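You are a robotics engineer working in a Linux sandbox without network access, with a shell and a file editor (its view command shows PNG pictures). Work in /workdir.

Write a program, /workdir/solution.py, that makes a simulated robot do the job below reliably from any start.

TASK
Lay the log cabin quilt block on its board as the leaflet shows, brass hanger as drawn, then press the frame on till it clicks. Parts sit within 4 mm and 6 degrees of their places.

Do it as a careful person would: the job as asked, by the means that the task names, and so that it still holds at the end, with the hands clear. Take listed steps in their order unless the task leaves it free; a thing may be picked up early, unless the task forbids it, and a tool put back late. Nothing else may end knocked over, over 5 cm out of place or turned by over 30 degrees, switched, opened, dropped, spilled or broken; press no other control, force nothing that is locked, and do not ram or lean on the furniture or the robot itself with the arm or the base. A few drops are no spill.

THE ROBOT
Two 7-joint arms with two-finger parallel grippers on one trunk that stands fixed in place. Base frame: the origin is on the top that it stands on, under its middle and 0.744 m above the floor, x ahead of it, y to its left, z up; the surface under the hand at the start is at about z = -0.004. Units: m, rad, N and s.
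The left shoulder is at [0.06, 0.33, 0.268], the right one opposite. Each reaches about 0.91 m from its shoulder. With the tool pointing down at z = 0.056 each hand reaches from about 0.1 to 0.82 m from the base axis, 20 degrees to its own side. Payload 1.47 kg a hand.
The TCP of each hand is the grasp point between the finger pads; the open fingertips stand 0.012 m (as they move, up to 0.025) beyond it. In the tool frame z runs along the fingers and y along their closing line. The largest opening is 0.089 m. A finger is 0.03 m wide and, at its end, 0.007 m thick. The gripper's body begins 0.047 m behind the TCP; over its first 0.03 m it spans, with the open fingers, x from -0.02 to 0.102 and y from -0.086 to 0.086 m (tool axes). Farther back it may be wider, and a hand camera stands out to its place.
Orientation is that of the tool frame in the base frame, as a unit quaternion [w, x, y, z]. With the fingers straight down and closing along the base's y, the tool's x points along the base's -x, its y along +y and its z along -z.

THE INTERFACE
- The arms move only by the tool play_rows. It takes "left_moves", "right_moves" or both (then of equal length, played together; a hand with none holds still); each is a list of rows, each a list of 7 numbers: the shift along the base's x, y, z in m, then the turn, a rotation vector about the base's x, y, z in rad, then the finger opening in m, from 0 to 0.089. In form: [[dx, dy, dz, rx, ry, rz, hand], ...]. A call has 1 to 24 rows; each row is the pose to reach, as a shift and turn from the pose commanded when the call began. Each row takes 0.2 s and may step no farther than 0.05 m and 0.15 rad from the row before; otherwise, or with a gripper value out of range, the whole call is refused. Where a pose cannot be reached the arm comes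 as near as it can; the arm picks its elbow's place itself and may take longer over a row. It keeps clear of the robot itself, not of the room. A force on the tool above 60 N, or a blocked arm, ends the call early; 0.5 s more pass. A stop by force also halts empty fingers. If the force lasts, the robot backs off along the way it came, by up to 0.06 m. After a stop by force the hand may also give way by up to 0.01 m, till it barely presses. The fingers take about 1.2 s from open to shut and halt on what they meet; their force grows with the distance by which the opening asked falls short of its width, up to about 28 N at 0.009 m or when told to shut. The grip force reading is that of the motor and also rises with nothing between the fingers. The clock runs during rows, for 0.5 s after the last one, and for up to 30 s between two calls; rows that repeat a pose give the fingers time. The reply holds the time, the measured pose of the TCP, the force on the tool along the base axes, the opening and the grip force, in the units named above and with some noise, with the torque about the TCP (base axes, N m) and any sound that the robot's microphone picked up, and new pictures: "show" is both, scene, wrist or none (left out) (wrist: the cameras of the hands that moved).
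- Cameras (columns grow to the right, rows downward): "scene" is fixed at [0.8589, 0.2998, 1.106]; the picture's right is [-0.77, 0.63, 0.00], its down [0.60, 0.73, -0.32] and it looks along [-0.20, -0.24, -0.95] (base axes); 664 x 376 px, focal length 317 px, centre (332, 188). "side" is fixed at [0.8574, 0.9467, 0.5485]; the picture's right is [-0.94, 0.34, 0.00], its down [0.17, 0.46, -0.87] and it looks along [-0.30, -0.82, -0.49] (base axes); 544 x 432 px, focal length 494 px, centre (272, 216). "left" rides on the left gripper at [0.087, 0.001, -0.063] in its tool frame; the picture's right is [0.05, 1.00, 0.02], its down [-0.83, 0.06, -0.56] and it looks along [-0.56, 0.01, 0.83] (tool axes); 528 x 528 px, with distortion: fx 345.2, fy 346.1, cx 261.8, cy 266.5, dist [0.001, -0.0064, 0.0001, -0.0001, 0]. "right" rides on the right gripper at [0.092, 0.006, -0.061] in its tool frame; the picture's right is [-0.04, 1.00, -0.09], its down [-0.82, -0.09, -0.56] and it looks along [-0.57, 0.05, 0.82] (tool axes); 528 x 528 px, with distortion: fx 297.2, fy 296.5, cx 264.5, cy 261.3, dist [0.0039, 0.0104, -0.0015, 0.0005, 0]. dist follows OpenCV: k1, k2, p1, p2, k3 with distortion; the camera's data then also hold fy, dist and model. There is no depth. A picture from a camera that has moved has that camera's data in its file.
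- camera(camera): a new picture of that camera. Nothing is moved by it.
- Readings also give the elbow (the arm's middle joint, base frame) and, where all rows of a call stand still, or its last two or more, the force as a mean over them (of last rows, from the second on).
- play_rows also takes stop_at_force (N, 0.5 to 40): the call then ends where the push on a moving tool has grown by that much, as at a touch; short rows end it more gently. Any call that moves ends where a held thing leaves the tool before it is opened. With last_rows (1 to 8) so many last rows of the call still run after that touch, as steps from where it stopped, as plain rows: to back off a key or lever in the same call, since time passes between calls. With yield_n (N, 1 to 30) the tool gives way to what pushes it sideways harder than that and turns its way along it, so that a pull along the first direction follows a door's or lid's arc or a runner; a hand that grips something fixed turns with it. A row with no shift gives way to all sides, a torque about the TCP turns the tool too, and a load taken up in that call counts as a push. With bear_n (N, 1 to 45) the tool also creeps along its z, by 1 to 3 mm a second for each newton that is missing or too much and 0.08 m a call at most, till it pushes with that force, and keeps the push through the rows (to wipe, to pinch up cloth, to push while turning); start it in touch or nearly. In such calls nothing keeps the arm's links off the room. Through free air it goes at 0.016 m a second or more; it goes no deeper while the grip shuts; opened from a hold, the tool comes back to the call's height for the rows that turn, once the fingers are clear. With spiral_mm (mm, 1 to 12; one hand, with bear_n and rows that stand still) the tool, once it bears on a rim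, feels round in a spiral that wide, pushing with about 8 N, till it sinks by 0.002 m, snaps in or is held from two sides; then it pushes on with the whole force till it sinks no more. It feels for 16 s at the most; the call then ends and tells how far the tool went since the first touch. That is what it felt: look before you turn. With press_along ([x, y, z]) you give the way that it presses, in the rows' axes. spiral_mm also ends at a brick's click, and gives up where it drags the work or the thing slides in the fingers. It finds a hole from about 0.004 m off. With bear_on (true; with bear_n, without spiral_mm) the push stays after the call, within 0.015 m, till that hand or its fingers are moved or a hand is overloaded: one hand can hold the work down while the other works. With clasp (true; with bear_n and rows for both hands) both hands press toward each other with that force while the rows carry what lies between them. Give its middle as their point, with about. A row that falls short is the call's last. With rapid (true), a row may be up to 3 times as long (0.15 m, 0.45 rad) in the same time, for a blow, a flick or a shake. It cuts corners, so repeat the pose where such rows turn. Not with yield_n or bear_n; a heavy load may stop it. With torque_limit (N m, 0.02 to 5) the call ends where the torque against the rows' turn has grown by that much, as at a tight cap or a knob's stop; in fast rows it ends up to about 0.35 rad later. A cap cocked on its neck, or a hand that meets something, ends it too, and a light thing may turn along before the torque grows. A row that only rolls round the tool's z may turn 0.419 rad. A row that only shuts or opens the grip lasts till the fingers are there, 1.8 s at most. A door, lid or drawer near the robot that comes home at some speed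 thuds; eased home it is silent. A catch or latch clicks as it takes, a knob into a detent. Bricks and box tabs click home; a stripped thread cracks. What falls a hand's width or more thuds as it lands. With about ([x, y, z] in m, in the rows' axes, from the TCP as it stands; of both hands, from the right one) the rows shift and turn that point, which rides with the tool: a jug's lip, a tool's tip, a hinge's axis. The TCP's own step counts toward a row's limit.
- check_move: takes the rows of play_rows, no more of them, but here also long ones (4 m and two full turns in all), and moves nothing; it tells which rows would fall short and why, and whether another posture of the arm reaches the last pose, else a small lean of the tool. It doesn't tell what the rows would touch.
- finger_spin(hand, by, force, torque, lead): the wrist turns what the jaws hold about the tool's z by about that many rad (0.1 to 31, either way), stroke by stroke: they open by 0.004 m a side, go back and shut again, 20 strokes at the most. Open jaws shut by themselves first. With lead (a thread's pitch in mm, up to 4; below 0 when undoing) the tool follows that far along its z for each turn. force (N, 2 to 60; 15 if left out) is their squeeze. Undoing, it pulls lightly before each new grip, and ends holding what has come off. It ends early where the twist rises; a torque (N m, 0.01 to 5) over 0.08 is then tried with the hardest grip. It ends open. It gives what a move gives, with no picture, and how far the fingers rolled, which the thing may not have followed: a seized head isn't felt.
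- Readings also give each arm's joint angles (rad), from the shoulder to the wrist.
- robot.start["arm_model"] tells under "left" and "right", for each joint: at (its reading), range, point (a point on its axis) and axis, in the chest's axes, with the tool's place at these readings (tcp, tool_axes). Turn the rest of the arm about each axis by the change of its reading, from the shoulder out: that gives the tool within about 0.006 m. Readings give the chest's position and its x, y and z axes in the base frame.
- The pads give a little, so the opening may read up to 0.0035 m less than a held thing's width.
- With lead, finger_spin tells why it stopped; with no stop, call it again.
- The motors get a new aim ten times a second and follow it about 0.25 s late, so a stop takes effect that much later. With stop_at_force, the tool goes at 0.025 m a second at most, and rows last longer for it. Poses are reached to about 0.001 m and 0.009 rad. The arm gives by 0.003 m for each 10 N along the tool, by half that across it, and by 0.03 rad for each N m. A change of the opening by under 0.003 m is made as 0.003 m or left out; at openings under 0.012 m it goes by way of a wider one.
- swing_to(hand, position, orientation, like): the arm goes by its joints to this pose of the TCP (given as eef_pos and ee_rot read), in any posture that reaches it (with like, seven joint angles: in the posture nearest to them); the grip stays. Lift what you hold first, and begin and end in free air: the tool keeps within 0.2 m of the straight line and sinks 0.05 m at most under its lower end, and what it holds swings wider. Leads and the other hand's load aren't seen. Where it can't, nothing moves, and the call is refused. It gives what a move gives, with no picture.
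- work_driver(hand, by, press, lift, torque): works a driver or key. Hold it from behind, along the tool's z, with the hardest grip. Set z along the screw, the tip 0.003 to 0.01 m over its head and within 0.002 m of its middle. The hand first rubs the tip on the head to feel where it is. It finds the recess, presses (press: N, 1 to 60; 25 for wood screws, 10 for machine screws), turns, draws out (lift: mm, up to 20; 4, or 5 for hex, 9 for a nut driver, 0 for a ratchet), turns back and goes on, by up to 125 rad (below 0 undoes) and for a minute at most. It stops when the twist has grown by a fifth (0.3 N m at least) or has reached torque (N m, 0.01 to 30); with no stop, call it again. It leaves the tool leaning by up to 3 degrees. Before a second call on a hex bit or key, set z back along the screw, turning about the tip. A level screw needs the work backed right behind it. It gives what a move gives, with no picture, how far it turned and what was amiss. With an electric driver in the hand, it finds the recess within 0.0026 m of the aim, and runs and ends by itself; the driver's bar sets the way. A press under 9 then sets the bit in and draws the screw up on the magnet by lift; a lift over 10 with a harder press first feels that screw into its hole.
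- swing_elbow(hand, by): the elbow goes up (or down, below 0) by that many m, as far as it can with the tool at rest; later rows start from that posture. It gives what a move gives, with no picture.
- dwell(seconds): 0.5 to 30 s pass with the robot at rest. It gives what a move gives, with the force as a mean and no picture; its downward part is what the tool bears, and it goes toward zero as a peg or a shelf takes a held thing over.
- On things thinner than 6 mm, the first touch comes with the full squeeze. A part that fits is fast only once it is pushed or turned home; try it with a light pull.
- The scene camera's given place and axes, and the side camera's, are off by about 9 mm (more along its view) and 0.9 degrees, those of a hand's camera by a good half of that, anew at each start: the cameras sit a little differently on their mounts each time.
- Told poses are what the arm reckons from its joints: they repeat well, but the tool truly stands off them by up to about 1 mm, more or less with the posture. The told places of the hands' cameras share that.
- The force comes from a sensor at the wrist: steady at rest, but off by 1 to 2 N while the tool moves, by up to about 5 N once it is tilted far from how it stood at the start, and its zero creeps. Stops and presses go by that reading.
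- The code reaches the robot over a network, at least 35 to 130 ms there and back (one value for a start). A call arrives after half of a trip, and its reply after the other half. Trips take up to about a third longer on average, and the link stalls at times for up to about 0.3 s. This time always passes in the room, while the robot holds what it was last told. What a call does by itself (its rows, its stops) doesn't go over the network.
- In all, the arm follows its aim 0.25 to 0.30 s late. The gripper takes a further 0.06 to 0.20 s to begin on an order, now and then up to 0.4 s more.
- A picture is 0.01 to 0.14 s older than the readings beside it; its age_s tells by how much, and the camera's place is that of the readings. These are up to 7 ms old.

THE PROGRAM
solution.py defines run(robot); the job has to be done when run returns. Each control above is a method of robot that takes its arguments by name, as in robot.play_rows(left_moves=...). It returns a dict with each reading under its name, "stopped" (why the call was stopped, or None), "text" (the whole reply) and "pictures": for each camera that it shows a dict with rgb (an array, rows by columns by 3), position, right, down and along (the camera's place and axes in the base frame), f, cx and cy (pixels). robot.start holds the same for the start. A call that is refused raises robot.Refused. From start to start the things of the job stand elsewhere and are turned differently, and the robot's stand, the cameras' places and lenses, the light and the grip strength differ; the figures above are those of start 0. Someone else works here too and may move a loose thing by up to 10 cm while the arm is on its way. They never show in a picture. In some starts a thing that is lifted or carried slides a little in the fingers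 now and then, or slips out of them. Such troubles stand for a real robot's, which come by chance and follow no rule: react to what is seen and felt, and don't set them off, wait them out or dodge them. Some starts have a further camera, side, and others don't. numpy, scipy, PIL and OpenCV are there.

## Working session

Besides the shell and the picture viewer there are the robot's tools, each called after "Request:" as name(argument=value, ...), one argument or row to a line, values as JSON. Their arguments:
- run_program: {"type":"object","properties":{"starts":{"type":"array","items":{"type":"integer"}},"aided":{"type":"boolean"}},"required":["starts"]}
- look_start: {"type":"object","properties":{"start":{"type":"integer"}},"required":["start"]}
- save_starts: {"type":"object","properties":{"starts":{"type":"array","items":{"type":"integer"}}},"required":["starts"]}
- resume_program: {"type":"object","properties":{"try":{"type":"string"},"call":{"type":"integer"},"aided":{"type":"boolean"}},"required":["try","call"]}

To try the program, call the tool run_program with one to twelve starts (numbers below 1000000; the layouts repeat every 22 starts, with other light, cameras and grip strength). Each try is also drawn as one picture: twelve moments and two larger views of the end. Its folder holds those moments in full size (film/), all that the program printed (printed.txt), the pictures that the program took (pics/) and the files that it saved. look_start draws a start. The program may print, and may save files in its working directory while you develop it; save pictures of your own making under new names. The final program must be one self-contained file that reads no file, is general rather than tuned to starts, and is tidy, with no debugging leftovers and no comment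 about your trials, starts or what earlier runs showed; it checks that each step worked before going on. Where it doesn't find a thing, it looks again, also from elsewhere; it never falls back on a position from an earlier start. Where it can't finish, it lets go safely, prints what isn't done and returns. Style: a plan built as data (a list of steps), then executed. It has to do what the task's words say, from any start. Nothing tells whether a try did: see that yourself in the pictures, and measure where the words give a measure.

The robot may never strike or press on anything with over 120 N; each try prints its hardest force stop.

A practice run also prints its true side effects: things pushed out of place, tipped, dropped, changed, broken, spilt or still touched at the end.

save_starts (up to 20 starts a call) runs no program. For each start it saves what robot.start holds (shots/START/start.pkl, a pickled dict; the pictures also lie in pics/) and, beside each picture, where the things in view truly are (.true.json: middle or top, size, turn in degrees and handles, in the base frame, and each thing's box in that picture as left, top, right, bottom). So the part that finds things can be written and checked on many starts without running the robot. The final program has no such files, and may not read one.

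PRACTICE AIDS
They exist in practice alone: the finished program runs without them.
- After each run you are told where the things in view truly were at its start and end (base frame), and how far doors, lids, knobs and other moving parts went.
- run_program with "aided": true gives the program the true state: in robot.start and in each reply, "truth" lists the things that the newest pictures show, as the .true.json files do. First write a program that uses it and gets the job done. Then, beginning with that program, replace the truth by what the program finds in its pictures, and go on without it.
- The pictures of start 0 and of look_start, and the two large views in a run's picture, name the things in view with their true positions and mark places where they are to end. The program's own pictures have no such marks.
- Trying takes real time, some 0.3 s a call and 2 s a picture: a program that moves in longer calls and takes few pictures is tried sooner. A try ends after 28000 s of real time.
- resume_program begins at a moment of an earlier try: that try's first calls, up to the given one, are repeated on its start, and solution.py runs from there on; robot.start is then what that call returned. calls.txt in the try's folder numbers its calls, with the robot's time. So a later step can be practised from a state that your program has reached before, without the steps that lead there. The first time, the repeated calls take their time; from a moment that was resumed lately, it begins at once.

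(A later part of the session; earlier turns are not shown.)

View /workdir/v/a.png

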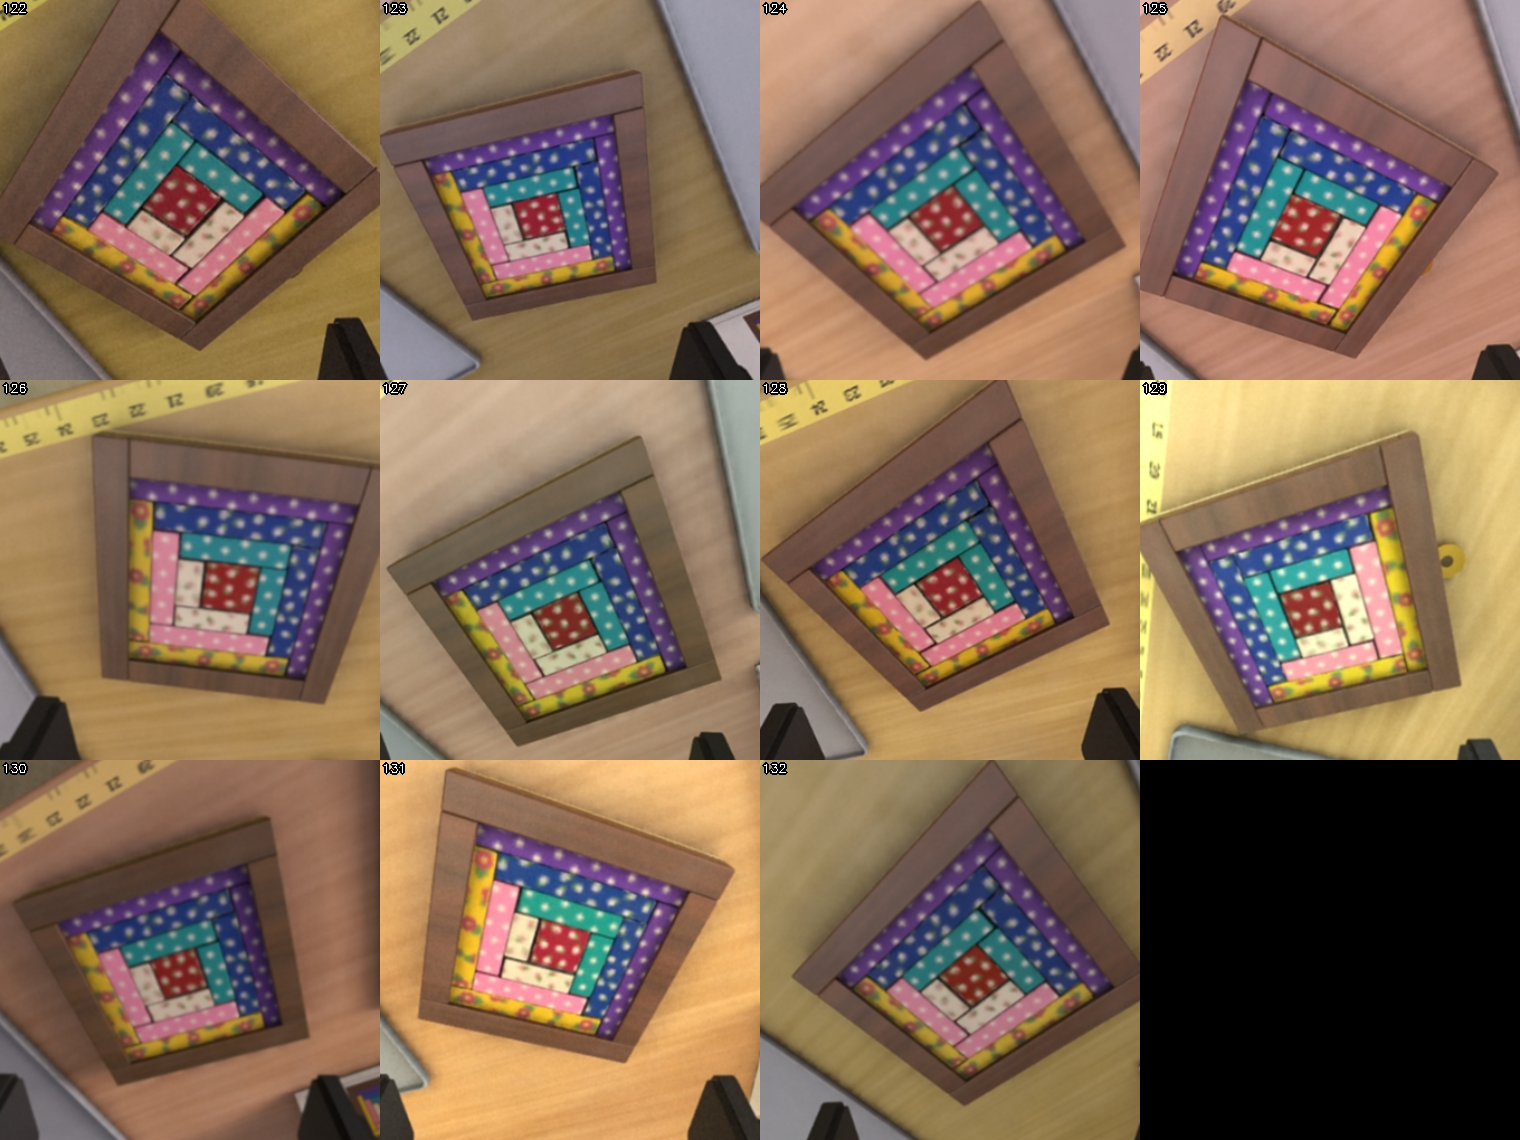

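```bash
cd /workdir && cmp solution.py runs/041_start132/solution.py && cmp solution.py runs/040_start111/solution.py && python -c "import solution; print('same file as tested;', len(solution.PLAN), 'steps')"; grep -cE "truth|DEV|open\(|pickle" solution.py
```

```text
same file as tested; 20 steps
0
```

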